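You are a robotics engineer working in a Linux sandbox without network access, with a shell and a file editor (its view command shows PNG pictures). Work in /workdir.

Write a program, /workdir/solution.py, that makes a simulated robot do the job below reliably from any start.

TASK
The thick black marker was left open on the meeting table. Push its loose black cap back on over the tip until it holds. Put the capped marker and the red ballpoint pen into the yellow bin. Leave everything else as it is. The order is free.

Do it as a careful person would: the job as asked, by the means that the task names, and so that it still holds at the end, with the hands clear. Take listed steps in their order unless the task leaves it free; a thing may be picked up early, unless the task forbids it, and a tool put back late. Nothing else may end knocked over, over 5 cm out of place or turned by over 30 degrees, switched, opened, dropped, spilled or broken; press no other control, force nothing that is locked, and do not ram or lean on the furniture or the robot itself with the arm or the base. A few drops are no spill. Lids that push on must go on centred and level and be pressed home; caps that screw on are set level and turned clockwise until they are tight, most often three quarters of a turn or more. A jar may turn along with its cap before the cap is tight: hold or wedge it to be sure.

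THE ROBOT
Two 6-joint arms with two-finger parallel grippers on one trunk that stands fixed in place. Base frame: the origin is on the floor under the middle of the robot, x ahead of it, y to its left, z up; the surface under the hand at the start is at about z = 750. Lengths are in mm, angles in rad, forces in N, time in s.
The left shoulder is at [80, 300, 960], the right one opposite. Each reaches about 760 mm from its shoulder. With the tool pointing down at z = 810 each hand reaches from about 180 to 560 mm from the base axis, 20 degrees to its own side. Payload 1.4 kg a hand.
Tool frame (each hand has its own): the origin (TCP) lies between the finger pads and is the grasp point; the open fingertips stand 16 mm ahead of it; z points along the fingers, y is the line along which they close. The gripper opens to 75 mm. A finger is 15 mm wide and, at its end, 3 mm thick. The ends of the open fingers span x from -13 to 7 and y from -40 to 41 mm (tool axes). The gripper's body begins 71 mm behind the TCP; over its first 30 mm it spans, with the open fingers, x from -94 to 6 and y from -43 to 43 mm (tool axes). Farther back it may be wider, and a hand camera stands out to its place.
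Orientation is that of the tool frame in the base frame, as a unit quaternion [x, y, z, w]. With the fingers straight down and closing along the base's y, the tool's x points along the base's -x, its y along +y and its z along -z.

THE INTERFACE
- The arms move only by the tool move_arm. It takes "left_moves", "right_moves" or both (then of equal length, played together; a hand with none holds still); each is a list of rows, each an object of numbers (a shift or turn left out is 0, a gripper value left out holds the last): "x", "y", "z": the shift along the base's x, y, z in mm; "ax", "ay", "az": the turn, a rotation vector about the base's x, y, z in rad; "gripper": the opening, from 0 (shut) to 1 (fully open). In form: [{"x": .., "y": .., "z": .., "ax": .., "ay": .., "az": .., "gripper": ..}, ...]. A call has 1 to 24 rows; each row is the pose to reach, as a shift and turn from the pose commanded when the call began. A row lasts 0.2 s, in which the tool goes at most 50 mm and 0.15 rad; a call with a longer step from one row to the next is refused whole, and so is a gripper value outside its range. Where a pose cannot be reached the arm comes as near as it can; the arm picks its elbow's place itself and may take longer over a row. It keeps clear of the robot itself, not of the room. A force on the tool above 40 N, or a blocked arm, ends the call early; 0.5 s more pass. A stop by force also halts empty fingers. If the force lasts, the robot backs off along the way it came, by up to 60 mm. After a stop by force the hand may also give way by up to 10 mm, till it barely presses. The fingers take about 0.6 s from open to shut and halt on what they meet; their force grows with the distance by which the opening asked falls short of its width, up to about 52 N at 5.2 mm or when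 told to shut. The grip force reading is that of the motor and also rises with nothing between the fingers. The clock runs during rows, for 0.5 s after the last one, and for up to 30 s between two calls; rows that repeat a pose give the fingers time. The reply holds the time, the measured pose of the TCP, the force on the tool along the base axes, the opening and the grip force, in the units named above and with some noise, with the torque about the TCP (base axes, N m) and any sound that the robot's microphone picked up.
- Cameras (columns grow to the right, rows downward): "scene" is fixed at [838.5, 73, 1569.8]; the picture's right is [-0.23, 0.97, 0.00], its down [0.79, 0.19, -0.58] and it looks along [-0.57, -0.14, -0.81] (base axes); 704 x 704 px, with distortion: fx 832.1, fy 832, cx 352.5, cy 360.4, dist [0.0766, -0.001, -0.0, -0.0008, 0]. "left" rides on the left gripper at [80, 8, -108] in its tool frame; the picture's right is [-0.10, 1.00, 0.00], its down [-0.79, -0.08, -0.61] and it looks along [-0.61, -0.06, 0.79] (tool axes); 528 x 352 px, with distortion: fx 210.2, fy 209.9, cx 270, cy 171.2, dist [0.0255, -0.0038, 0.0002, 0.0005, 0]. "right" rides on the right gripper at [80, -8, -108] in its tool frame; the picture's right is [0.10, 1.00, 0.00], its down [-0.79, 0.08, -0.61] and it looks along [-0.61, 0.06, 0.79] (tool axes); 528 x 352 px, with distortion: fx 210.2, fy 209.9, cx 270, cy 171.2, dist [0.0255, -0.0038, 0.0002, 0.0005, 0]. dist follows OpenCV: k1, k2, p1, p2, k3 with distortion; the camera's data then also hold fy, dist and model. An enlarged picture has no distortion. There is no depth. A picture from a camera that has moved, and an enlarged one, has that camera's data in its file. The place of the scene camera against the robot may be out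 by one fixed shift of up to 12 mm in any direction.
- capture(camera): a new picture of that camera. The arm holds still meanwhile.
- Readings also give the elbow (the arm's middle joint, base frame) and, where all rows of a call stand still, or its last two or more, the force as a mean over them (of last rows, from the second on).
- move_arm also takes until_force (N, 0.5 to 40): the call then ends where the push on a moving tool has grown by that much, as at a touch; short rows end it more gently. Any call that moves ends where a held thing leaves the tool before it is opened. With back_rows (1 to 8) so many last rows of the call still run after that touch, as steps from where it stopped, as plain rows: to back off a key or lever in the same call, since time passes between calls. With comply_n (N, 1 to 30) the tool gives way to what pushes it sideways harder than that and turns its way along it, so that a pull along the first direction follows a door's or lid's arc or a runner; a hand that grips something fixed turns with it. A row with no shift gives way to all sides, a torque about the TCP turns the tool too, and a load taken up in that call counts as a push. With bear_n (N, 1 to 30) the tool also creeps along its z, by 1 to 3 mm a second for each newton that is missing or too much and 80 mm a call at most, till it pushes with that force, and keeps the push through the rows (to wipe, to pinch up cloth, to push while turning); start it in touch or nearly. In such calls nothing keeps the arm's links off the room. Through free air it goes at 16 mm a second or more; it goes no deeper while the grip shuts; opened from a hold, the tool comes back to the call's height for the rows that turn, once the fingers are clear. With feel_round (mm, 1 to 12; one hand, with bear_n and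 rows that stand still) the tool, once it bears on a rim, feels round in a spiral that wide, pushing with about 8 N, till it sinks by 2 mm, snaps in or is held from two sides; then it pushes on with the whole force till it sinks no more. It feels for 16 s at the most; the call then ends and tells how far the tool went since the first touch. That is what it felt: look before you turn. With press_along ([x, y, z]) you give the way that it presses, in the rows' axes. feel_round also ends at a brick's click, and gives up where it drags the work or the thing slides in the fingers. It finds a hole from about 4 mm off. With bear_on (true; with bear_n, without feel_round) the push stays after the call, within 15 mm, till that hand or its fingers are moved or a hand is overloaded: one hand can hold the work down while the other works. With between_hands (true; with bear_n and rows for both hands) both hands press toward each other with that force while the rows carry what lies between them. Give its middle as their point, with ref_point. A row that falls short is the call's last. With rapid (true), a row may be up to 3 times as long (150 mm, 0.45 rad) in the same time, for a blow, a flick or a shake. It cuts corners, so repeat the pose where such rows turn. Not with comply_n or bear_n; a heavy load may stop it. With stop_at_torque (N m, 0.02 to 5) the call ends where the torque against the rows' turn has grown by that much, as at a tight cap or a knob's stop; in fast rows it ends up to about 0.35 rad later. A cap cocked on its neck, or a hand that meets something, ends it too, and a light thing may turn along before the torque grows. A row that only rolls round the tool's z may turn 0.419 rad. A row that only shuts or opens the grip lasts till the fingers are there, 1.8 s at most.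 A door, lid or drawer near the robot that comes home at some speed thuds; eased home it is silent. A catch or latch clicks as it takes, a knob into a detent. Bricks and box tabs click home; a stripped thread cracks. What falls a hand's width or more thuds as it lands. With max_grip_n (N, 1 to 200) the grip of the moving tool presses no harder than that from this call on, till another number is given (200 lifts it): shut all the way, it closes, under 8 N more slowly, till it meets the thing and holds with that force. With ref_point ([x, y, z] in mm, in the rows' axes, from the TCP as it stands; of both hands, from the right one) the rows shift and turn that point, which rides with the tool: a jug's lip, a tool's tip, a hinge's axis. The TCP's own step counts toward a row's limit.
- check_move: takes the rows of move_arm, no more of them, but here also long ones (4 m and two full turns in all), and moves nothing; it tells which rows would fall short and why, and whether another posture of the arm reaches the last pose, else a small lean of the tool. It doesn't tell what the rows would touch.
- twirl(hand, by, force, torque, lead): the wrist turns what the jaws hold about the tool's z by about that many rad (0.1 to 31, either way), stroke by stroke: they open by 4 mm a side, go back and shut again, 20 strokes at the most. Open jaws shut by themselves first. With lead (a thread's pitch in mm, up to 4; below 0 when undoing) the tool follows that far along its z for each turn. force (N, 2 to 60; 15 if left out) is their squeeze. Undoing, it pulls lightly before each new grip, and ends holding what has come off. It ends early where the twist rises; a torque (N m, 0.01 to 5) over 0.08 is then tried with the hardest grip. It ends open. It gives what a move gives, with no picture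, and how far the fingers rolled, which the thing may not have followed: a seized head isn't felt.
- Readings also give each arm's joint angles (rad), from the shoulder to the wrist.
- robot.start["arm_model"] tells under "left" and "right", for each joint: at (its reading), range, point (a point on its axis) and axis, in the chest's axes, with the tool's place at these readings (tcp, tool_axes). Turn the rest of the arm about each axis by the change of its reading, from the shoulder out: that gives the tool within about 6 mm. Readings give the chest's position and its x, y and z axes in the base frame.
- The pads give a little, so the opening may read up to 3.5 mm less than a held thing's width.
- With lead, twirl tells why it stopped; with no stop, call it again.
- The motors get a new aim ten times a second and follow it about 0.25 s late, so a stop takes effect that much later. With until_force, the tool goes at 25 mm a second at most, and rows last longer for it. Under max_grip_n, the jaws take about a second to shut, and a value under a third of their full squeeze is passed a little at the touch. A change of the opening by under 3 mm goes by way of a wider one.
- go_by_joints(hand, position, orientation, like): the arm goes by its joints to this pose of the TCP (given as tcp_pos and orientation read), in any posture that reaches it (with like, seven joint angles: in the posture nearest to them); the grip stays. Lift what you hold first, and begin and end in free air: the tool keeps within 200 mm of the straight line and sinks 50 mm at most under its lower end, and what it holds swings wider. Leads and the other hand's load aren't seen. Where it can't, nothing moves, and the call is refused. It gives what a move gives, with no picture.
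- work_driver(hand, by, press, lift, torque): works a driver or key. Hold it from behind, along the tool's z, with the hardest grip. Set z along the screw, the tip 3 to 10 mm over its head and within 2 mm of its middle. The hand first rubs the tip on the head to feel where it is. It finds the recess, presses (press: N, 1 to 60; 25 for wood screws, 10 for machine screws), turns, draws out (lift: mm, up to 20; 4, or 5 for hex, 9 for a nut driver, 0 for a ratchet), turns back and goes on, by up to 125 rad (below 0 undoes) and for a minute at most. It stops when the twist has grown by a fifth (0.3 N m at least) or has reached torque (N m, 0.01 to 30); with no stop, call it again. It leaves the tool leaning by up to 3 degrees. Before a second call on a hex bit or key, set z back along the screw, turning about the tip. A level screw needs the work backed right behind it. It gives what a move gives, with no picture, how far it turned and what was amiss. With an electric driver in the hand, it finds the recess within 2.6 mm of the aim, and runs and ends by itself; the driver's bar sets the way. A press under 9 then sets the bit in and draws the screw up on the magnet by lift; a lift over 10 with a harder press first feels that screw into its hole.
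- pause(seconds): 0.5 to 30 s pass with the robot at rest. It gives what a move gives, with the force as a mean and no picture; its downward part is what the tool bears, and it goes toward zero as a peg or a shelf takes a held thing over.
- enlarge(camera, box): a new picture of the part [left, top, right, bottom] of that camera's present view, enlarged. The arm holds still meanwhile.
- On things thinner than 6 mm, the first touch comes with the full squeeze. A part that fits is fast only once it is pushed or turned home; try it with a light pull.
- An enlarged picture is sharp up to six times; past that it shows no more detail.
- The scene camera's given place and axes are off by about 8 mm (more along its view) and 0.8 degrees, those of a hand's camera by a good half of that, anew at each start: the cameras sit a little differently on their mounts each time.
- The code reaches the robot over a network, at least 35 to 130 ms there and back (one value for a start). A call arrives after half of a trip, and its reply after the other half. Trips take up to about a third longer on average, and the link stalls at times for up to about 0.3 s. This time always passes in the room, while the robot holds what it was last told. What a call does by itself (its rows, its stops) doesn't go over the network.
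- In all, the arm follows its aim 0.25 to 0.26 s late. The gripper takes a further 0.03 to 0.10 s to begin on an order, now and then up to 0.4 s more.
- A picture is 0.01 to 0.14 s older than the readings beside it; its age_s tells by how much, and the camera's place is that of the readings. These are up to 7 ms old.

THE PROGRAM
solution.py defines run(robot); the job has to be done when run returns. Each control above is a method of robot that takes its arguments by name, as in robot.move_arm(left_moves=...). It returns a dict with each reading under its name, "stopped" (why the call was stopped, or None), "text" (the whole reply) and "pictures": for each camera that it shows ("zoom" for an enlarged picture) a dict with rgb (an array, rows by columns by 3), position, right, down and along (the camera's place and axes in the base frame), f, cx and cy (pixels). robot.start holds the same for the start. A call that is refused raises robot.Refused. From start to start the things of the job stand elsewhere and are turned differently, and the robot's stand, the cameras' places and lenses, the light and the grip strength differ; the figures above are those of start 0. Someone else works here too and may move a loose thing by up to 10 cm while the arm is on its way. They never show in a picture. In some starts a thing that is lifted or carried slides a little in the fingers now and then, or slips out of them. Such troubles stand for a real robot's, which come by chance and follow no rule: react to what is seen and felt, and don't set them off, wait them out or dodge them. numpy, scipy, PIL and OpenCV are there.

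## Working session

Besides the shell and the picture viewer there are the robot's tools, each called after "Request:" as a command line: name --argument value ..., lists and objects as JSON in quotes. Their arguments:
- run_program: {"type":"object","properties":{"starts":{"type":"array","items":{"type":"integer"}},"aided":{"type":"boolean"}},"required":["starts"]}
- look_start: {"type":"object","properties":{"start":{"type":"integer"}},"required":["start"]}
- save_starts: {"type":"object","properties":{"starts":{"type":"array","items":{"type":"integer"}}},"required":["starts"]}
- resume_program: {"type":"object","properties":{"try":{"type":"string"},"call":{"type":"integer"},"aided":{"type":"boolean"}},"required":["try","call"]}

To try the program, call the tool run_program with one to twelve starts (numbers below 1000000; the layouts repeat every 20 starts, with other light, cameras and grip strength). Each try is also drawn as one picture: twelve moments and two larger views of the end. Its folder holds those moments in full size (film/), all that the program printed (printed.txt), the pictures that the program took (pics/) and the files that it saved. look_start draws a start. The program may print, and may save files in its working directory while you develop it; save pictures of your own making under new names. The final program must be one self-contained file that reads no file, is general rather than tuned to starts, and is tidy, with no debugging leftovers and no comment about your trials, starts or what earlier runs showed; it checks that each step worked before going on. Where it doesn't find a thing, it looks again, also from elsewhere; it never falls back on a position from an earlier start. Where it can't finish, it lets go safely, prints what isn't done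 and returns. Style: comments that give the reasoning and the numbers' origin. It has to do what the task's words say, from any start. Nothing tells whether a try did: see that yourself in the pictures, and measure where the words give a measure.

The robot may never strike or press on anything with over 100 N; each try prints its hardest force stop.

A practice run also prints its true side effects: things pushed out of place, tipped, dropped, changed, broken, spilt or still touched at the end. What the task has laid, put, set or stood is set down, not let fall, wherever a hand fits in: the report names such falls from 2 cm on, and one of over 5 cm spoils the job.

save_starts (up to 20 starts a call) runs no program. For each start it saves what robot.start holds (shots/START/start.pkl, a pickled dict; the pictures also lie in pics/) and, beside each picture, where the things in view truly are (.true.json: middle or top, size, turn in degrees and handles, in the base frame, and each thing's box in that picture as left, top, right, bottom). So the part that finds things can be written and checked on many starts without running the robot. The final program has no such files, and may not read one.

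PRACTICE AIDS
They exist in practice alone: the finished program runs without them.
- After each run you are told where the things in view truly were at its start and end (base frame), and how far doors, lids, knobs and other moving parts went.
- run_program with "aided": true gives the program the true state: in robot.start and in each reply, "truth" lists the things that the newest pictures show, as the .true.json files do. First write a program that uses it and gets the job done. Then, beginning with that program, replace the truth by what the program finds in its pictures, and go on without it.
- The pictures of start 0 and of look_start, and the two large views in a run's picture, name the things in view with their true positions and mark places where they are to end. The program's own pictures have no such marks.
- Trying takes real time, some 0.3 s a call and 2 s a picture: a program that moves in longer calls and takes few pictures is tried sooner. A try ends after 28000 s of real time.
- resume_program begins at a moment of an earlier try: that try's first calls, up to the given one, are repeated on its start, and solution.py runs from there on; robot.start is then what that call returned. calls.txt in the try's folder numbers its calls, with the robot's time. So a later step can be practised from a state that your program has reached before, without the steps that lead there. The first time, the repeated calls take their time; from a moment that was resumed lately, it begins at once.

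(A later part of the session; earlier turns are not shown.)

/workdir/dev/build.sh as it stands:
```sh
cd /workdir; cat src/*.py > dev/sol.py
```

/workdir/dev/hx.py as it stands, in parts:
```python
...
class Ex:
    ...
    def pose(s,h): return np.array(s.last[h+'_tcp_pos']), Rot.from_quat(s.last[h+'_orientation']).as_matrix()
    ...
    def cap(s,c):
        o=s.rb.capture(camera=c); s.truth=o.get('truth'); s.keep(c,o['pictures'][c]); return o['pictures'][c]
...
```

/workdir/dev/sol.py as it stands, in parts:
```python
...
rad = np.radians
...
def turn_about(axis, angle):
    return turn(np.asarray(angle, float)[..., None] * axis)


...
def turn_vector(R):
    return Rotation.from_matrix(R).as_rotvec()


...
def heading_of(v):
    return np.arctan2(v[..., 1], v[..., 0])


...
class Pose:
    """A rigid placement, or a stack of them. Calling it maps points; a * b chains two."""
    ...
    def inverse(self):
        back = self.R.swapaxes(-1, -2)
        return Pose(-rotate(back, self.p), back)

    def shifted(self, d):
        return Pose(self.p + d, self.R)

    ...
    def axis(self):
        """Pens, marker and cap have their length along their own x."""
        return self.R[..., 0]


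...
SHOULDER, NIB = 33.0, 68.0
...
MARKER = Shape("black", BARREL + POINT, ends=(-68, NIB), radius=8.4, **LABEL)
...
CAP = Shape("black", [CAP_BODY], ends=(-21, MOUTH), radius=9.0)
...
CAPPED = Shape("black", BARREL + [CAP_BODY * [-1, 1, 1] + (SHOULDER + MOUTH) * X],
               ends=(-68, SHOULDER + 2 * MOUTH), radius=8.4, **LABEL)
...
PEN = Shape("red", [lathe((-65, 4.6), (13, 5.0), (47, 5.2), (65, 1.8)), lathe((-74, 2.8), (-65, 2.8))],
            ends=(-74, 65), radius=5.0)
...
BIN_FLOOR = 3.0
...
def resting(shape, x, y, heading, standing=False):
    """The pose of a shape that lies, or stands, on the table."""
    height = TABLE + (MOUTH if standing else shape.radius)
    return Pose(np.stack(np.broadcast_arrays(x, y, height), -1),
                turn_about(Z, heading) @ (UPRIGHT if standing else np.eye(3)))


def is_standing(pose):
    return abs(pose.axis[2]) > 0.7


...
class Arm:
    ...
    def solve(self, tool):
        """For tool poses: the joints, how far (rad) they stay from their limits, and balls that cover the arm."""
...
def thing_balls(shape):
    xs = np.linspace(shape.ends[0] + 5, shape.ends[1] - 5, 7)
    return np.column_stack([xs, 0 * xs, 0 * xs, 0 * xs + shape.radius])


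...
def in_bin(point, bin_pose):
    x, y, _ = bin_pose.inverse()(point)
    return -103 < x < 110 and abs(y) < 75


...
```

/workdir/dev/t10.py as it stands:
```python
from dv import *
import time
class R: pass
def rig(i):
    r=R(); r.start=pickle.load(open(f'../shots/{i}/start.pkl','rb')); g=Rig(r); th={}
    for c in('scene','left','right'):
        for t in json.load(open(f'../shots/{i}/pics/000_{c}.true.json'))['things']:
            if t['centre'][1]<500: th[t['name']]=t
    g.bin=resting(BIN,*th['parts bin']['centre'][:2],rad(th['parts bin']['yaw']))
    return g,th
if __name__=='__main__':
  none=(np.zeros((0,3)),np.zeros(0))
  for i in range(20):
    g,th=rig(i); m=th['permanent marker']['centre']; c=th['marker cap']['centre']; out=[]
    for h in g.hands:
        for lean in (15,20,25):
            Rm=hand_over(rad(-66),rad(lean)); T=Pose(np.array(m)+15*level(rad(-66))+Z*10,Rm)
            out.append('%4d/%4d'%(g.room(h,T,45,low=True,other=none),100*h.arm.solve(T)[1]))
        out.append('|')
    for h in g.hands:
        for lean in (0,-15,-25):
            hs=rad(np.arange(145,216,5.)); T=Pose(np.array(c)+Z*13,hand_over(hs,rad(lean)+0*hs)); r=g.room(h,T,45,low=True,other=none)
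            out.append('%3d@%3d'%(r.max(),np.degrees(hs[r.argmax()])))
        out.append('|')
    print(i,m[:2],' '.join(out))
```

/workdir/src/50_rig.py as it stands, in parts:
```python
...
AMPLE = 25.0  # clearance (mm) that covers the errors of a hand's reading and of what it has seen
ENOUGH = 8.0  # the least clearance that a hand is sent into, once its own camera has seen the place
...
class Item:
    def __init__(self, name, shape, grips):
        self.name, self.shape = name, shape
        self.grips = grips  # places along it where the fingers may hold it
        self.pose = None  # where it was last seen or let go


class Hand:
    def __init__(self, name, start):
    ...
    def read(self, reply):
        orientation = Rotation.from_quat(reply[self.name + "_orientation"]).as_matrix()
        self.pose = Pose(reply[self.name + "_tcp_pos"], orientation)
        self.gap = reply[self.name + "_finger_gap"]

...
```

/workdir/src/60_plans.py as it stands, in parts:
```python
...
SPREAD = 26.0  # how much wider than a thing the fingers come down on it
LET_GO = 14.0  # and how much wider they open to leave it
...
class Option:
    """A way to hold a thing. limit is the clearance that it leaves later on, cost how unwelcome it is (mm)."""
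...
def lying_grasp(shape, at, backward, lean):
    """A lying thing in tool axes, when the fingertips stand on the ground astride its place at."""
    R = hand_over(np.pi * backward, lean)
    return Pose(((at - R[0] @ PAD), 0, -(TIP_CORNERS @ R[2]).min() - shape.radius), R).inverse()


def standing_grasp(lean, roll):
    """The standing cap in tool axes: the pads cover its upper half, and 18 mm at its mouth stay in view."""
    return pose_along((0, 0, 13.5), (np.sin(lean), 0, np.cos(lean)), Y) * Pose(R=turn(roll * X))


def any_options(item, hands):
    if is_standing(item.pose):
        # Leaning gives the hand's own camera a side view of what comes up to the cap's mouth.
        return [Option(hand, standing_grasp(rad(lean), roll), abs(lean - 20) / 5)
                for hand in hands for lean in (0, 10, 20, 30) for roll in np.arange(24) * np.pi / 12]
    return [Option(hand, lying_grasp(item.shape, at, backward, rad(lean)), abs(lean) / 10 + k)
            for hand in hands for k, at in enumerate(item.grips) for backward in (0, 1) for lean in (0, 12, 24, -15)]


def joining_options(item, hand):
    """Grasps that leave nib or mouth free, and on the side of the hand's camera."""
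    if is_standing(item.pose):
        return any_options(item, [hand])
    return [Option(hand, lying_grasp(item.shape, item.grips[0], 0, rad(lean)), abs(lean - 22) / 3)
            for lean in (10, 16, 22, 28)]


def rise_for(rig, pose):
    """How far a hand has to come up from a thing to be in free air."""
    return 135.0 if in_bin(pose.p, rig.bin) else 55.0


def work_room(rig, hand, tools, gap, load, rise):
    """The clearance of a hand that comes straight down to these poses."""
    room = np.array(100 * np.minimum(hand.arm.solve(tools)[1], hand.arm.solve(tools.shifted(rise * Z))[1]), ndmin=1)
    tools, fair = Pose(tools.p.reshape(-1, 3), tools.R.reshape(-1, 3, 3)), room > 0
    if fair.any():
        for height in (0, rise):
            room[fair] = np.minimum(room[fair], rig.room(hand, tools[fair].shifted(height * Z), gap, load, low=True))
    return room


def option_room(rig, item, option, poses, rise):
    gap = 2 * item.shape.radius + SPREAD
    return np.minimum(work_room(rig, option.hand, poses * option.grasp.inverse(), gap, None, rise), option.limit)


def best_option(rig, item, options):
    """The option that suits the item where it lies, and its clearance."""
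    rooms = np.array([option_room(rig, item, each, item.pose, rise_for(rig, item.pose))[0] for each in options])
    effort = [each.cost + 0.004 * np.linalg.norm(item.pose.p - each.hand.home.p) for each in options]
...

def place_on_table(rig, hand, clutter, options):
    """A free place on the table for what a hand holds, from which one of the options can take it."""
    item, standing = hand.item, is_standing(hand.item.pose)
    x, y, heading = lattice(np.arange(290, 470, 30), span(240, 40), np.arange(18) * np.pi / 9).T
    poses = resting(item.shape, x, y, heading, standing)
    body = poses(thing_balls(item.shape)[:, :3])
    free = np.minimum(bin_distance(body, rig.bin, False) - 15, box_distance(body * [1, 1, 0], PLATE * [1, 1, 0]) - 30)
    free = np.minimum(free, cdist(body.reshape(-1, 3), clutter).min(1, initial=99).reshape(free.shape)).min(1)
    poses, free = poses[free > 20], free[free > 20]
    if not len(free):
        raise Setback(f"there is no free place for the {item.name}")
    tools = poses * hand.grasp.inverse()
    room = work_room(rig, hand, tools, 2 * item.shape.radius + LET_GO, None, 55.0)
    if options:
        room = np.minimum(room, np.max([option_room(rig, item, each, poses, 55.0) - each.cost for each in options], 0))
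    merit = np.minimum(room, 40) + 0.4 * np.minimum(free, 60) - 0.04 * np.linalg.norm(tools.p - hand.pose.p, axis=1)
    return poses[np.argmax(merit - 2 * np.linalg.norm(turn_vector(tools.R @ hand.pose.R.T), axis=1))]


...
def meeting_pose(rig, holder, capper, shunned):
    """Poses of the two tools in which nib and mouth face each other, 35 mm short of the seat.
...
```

```bash
cd /workdir
python3 - <<'E'
p='src/60_plans.py'; s=open(p).read()
a=s.index("def any_options"); b=s.index("def place_on_table")
s=s[:a]+'''def any_options(item, hands):
    if is_standing(item.pose):
        # Leaning gives the hand's own camera a side view of what comes up to the cap's mouth.
        return [Option(hand, standing_grasp(rad(lean), roll), abs(lean - 20) / 5)
                for hand in hands for lean in (0, 10, 20, 30) for roll in np.arange(24) * np.pi / 12]
    return [Option(hand, lying_grasp(item.shape, share * item.shape.ends[1], backward, rad(lean)),
                   abs(lean) / 10 + 8 * abs(share))
            for hand in hands for share in (0, -0.3, 0.3, -0.6, 0.6) for backward in (0, 1)
            for lean in (0, 15, 28, -15, -28)]


def joining_options(item, hand):
    """Grasps that leave nib or mouth free, on the side of the hand's camera and within its view."""
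    if is_standing(item.pose):
        return any_options(item, [hand])
    at = -5 if item.shape is CAP else SHOULDER - 19
    return [Option(hand, lying_grasp(item.shape, at, 0, rad(lean)), abs(lean - 22) / 3) for lean in (10, 16, 22, 28)]


def binning_options(rig, item, others):
    """Grasps with the clearance that each leaves in the bin. Held near its end, a thing adds to the arm's reach."""
    options = []
    for hand, at, lean in itertools.product(rig.hands, (15, 38), rad([-25, -15, 0, 15])):
        limit = place_in_bin(rig, hand, item, lying_grasp(item.shape, at, 0, lean), others, 3)[1]
        options += [Option(hand, lying_grasp(item.shape, at * (1 - 2 * backward), backward, lean),
                           at / 20 + abs(lean) * 3, limit) for backward in (0, 1) if limit > 0]
    return options


def way_out(tools, inside):
    """The shift that takes a hand at work into free air: up from the table, or along itself out of the bin."""
    z = tools.R[..., 2]
    return 135 * z / np.minimum(z[..., 2:], -0.5) if inside else 55 * Z + 0 * z


def work_room(rig, hand, tools, gap, load, inside):
    """The clearance of a hand at work at these poses, and on its way there."""
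    tools = Pose(tools.p.reshape(-1, 3), tools.R.reshape(-1, 3, 3))
    out = way_out(tools, inside)
    room = 100 * np.minimum(hand.arm.solve(tools)[1], hand.arm.solve(tools.shifted(out))[1])
    for share in (0, 0.3, 0.6, 0.85) if inside else (0, 1):
        fair = room > 0
        if fair.any():
            there = rig.room(hand, tools[fair].shifted(share * out[fair]), gap, load, low=True)
            room[fair] = np.minimum(room[fair], there)
    return room


def option_room(rig, item, option, poses, inside=False):
    gap = 2 * item.shape.radius + SPREAD
    return work_room(rig, option.hand, poses * option.grasp.inverse(), gap, None, inside)


def option_merit(option, room):
    both = np.minimum(room, option.limit)
    return np.minimum(both, AMPLE) + 0.05 * np.minimum(room, 60) + 20 * (both >= ENOUGH) - option.cost


def best_option(rig, item, options):
    """The option that suits the item where it lies, or None if none leaves enough clearance."""
    rooms = [option_room(rig, item, each, item.pose, in_bin(item.pose.p, rig.bin))[0] for each in options]
    fair = [(option_merit(each, room) - 0.004 * np.linalg.norm(item.pose.p - each.hand.home.p), each)
            for each, room in zip(options, rooms) if min(room, each.limit) >= ENOUGH]
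    return max(fair, key=lambda each: each[0])[1] if fair else None


def place_in_bin(rig, hand, item, grasp, others, rounds=5):
    """The best pose for a held thing on the bin's floor and the clearance there, by a narrowing random search."""
    shape = item.shape
    # The first thing goes to one side, so that the second finds room beside it.
    taken = np.vstack([each.pose(thing_balls(each.shape)[:, :3]) for each in others] or [rig.bin([-9, 0, 8])])

    def rate(values):
        x, y, heading, tip, slope = values.T
        R = turn_about(Z, heading) @ turn_about(Y, slope) @ turn_about(X, tip)
        # One end meets the floor first, or, with the hand tipped sideways, one finger.
        fall = np.maximum(70 * np.abs(np.sin(slope)), 11 * np.abs(tip))
        poses = rig.bin * Pose(np.column_stack([x, y, BIN_FLOOR + shape.radius + fall]), R)
        tools = poses * grasp.inverse()
        room = work_room(rig, hand, tools, 2 * shape.radius + LET_GO, (shape, grasp), True)
        apart = cdist(poses(thing_balls(shape)[:, :3]).reshape(-1, 3), taken).reshape(len(x), -1).min(1)
        effort = 0.01 * np.linalg.norm(tools.p - hand.pose.p, axis=1)
        effort += np.linalg.norm(turn_vector(tools.R @ hand.pose.R.T), axis=1)
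        merit = np.minimum(room, 20) + 0.2 * np.minimum(apart, 30) - 0.3 * fall - 3 * np.maximum(fall - 9, 0) - effort
        return poses, room, merit

    random = np.random.default_rng(0)
    spread = np.array([50, 40, np.pi, 0.6, 0.13])
    values = random.uniform(-1, 1, (400 * rounds, 5)) * spread
    for k in range(rounds):
        best = values[np.argsort(-rate(values)[2])[:25]]
        scatter = random.normal(size=(400, 5)) * np.minimum(spread, [50, 40, 1, 1, 0.3]) * 0.25 * 0.6 ** k
        values = np.vstack([best, np.repeat(best, 16, 0) + scatter])
    poses, room, merit = rate(values)
    return poses[merit.argmax()], room[merit.argmax()]


'''+s[b:]
s=s.replace('''    room = work_room(rig, hand, tools, 2 * item.shape.radius + LET_GO, None, 55.0)
    if options:
        room = np.minimum(room, np.max([option_room(rig, item, each, poses, 55.0) - each.cost for each in options], 0))
    merit = np.minimum(room, 40) + 0.4 * np.minimum(free, 60) - 0.04 * np.linalg.norm(tools.p - hand.pose.p, axis=1)
''','''    room = work_room(rig, hand, tools, 2 * item.shape.radius + LET_GO, None, False)
    merit = np.minimum(room, AMPLE + 10) + 100 * (room >= ENOUGH) + 0.4 * np.minimum(free, 60)
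    if options:  # the thing will not land quite as planned, so ask for some clearance more
        merit += 2 * np.max([option_merit(each, option_room(rig, item, each, poses) - 12) for each in options], 0)
    merit -= 0.04 * np.linalg.norm(tools.p - hand.pose.p, axis=1)
''')
open(p,'w').write(s)
p='src/50_rig.py'; s=open(p).read()
s=s.replace('''    def __init__(self, name, shape, grips):
        self.name, self.shape = name, shape
        self.grips = grips  # places along it where the fingers may hold it
''','''    def __init__(self, name, shape):
        self.name, self.shape = name, shape
''')
open(p,'w').write(s)
E
bash dev/build.sh; cd dev; cat > t11.py <<'E'
from t10 import *
def desc(T):
    z=T.R[:,2]; return '%s hd%4d lean%3d'%(T.p.round().astype(int),np.degrees(heading_of(T.R[:,0])),np.degrees(np.arccos(-z[2])))
for i in range(20):
    g,th=rig(i); L,Rr=g.hands; t0=time.time()
    pen=Item('pen',PEN); mk=Item('marker',MARKER); cap=Item('cap',CAP); cd=Item('cd',CAPPED)
    pen.pose=resting(PEN,*th['ballpoint pen']['centre'][:2],rad(19.5)); mk.pose=resting(MARKER,*th['permanent marker']['centre'][:2],rad(-66)); cap.pose=resting(CAP,*th['marker cap']['centre'][:2],0,True)
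    ops=binning_options(g,pen,[]); o=best_option(g,pen,ops); print(i,'bin',g.bin.p[:2],int(np.degrees(heading_of(g.bin.axis))),'pen',end=' ')
    if o: 
        P,r=place_in_bin(g,o.hand,pen,o.grasp,[]); print(o.hand.name,desc(pen.pose*o.grasp.inverse()),'%d lim %d'%(option_room(g,pen,o,pen.pose)[0],o.limit),'place',g.bin.inverse()(P.p).round(),desc(P*o.grasp.inverse()),int(r),end=' ')
    print('%.1fs'%(time.time()-t0))
    o=best_option(g,cap,joining_options(cap,Rr)); print('    cap',desc(cap.pose*o.grasp.inverse()),'%d'%option_room(g,cap,o,cap.pose)[0],end=' ')
    o2=best_option(g,mk,any_options(mk,g.hands)); print('mk',o2.hand.name,desc(mk.pose*o2.grasp.inverse()),end=' ')
    L.item,L.grasp,L.gap,L.pose=mk,o2.grasp,16,mk.pose*o2.grasp.inverse(); P=place_on_table(g,L,np.array([cap.pose.p,th['pencil']['centre']]),joining_options(mk,L)); print('stage',P.p.round(),int(np.degrees(heading_of(P.axis))),end=' ')
    if i in(0,2,7,9,10,16):
        L.item,L.grasp,L.gap=mk,lying_grasp(MARKER,14,0,rad(22)),16; Rr.item,Rr.grasp,Rr.gap=cap,o.grasp,17; t0=time.time()
        F,a,b=meeting_pose(g,L,Rr,[]); print('\n    meet',F.p,F.axis.round(2),desc(a),desc(b),'%.1fs'%(time.time()-t0),L.arm.solve(a)[0].round(1),Rr.arm.solve(b)[0].round(1),end='')
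    print()
E
timeout 570 python3 t11.py
```

```text
0 bin [564.   4.] -98 pen right [ 383 -201  767] hd-160 lean 25 40 lim 20 place [-11.  30.  13.] [583 -30 777] hd -97 lean 25 20 1.8s
    cap [348 -53 784] hd-135 lean 19 57 mk left [368 154 766] hd 114 lean  0 stage [380. 160. 758.] -100 
    meet [370.  60. 880.] [ 0.28 -0.9   0.34] [360 114 868] hd -55 lean 57 [375  30 894] hd 163 lean 59 0.5s [0.1 0.7 1.8 1.2 0.7 1.7] [ 0.5  0.5  2.  -0.1  0.7  1.3]
1 bin [601. -35.] 9 pen right [ 384 -201  767] hd-160 lean 14 41 lim 9 place [ 4. 26. 13.] [560  -3 778] hd 161 lean 22 9 1.2s
    cap [348 -53 784] hd-135 lean 19 57 mk left [368 154 766] hd 114 lean  0 stage [380. 160. 758.] -100 
2 bin [ 567. -110.] 88 pen right [ 336 -250  766] hd-160 lean  0 41 lim 20 place [ -7. -29.  13.] [ 588 -156  777] hd -96 lean 16 19 1.7s
    cap [ 300 -104  784] hd-105 lean 19 57 mk left [318 104 766] hd 114 lean  0 stage [320. 120. 758.] -120 
    meet [370.  60. 880.] [ 0.28 -0.9   0.34] [360 114 868] hd -55 lean 57 [376  30 895] hd 157 lean 56 0.6s [0.1 0.7 1.8 1.2 0.7 1.7] [0.5 0.5 2.  0.  0.7 1.4]
3 bin [ 617. -105.] 4 pen right [ 384 -251  767] hd-160 lean 14 41 lim 12 place [ 4. 29. 13.] [578 -73 778] hd 165 lean 21 10 1.4s
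    cap [348 -97 784] hd 135 lean 19 57 mk left [368 104 766] hd 114 lean  0 stage [380. 120. 758.] -120 
4 bin [591. -94.] -93 pen right [ 383 -201  767] hd-160 lean 25 40 lim 20 place [-13.  31.  10.] [ 612 -125  771] hd -95 lean 28 20 1.7s
    cap [348 -53 784] hd-135 lean 19 57 mk left [368 154 766] hd 114 lean  0 stage [380. 160. 758.] -100 
5 bin [ 631. -134.] 83 pen right [ 384 -201  767] hd-160 lean 14 41 lim 13 place [  1. -33.  17.] [ 657 -177  783] hd -87 lean 24 14 1.2s
    cap [348 -53 784] hd-135 lean 19 57 mk left [368 154 766] hd 114 lean  0 stage [380. 160. 758.] -100 
6 bin [581. -41.] 103 pen right [ 358 -143  766] hd-160 lean  0 41 lim 14 place [ -4. -39.  12.] [613 -20 772] hd 101 lean 23 15 1.8s
    cap [300  -4 784] hd-105 lean 19 57 mk left [318 204 766] hd 114 lean  0 stage [320. 200. 758.] -100 
7 bin [542. -11.] 0 pen right [ 384 -201  767] hd-160 lean 14 41 lim 16 place [-0. 29. 17.] [502  16 783] hd 175 lean 16 14 2.5s
    cap [348 -56 783] hd-120 lean 29 27 mk left [367 156 767] hd 114 lean 14 stage [350. 160. 758.] -100 
    meet [330. 120. 915.] [ 0.46 -0.68  0.57] [307 164 890] hd -33 lean 68 [339  97 937] hd 166 lean 40 0.7s [-0.1  0.5  2.3  0.9  0.4  1.6] [0.7 0.5 1.6 0.5 1.1 1.1]
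8 bin [ 620. -154.] 108 pen right [ 408 -193  766] hd-160 lean  0 31 lim 14 place [-11. -38.  15.] [ 660 -169  776] hd -75 lean 23 16 1.3s
    cap [348 -53 784] hd-135 lean 19 57 mk left [368 154 766] hd 114 lean  0 stage [380. 160. 758.] -100 
9 bin [489. -22.] -87 pen right [ 356 -193  767] hd-160 lean 14 21 lim 21 place [-7. 30. 11.] [516 -32 773] hd -85 lean 20 19 2.2s
    cap [301 -55 784] hd -90 lean 19 56 mk left [317 157 766] hd 114 lean 27 stage [320. 160. 758.] -100 
    meet [290. 120. 880.] [ 0.24 -0.78  0.57] [278 169 856] hd -59 lean 60 [294  94 901] hd 163 lean 47 0.5s [-0.2  0.5  2.5  0.6  0.6  1.5] [0.8 0.4 2.1 0.  1.1 1.3]
10 bin [557.  -6.] -4 pen right [ 383 -151  767] hd-160 lean 25 23 lim 11 place [ 9. 28. 17.] [527  21 784] hd 174 lean 19 11 3.3s
    cap [350  -4 784] hd-105 lean 19 36 mk left [368 204 766] hd 114 lean  0 stage [380. 200. 758.] -100 
    meet [370.   0. 915.] [ 0.   -0.82  0.57] [373  50 891] hd -77 lean 60 [366 -26 936] hd 149 lean 48 0.5s [0.2 0.7 1.8 0.9 0.5 1.6] [0.4 0.1 2.2 0.1 1.1 1.2]
11 bin [532. -18.] -9 pen right [ 336 -250  766] hd-160 lean  0 41 lim 16 place [-12.  32.  12.] [487  24 774] hd 162 lean 17 14 2.2s
    cap [ 301 -105  784] hd -90 lean 19 53 mk right [320 100 766] hd -66 lean  0 stage [320. 120. 758.] -120 
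12 bin [ 579. -124.] 74 pen right [ 334 -201  767] hd-160 lean 14 33 lim 18 place [ -0. -28.  17.] [ 590 -169  784] hd-106 lean 13 16 1.6s
    cap [300 -54 784] hd-105 lean 19 57 mk left [318 154 766] hd 114 lean  0 stage [320. 160. 758.] -100 
13 bin [ 588. -139.] -93 pen right [ 358 -243  766] hd-160 lean  0 41 lim 20 place [-3. 26. 16.] [ 612 -122  778] hd  88 lean 14 20 1.7s
    cap [ 300 -104  784] hd-105 lean 19 57 mk left [318 104 766] hd 114 lean  0 stage [320. 120. 758.] -120 
14 bin [564. -99.] 6 pen right [ 334 -251  767] hd-160 lean 14 33 lim 16 place [ 1. 20. 17.] [523 -82 783] hd 179 lean 12 15 1.8s
    cap [ 300 -104  784] hd-105 lean 19 57 mk left [318 104 766] hd 114 lean  0 stage [320. 120. 758.] -120 
15 bin [546. -59.] 23 pen right [ 334 -251  767] hd-160 lean 14 33 lim 14 place [  0. -31.  13.] [519 -98 778] hd-158 lean 14 13 1.7s
    cap [ 300 -104  784] hd-105 lean 19 57 mk left [318 104 766] hd 114 lean  0 stage [320. 120. 758.] -120 
16 bin [576. -56.] -85 pen right [ 455 -244  767] hd-160 lean 25 40 lim 19 place [-8. 30. 14.] [602 -64 777] hd -83 lean 24 20 1.6s
    cap [ 401 -105  784] hd -90 lean 19 46 mk left [408 126 766] hd 114 lean 27 stage [410. 120. 758.] -100 
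    meet [370.  60. 880.] [ 0.28 -0.9   0.34] [360 114 868] hd -55 lean 57 [376  30 895] hd 153 lean 55 0.5s [0.1 0.7 1.8 1.2 0.7 1.7] [0.5 0.6 1.9 0.1 0.7 1.4]
17 bin [509.  26.] -174 pen right [ 356 -143  767] hd-160 lean 14 29 lim 20 place [-10. -25.  11.] [497  49 772] hd 176 lean 22 19 2.3s
    cap [300  -4 784] hd-105 lean 19 57 mk left [318 204 766] hd 114 lean  0 stage [320. 200. 758.] -100 
18 bin [558. -50.] 8 pen right [ 334 -251  767] hd-160 lean 14 33 lim 14 place [ 1. 28. 16.] [515 -27 783] hd 177 lean 18 14 3.1s
    cap [ 300 -104  784] hd-105 lean 19 57 mk left [318 104 766] hd 114 lean  0 stage [320. 120. 758.] -120 
19 bin [492.  53.] -86 pen right [ 356 -143  767] hd-160 lean 14 41 lim 19 place [-12.  29.  12.] [518  48 774] hd -82 lean 20 19 2.6s
    cap [300  -4 784] hd-105 lean 19 57 mk left [317 207 766] hd 114 lean 27 stage [320. 200. 758.] -100 
```

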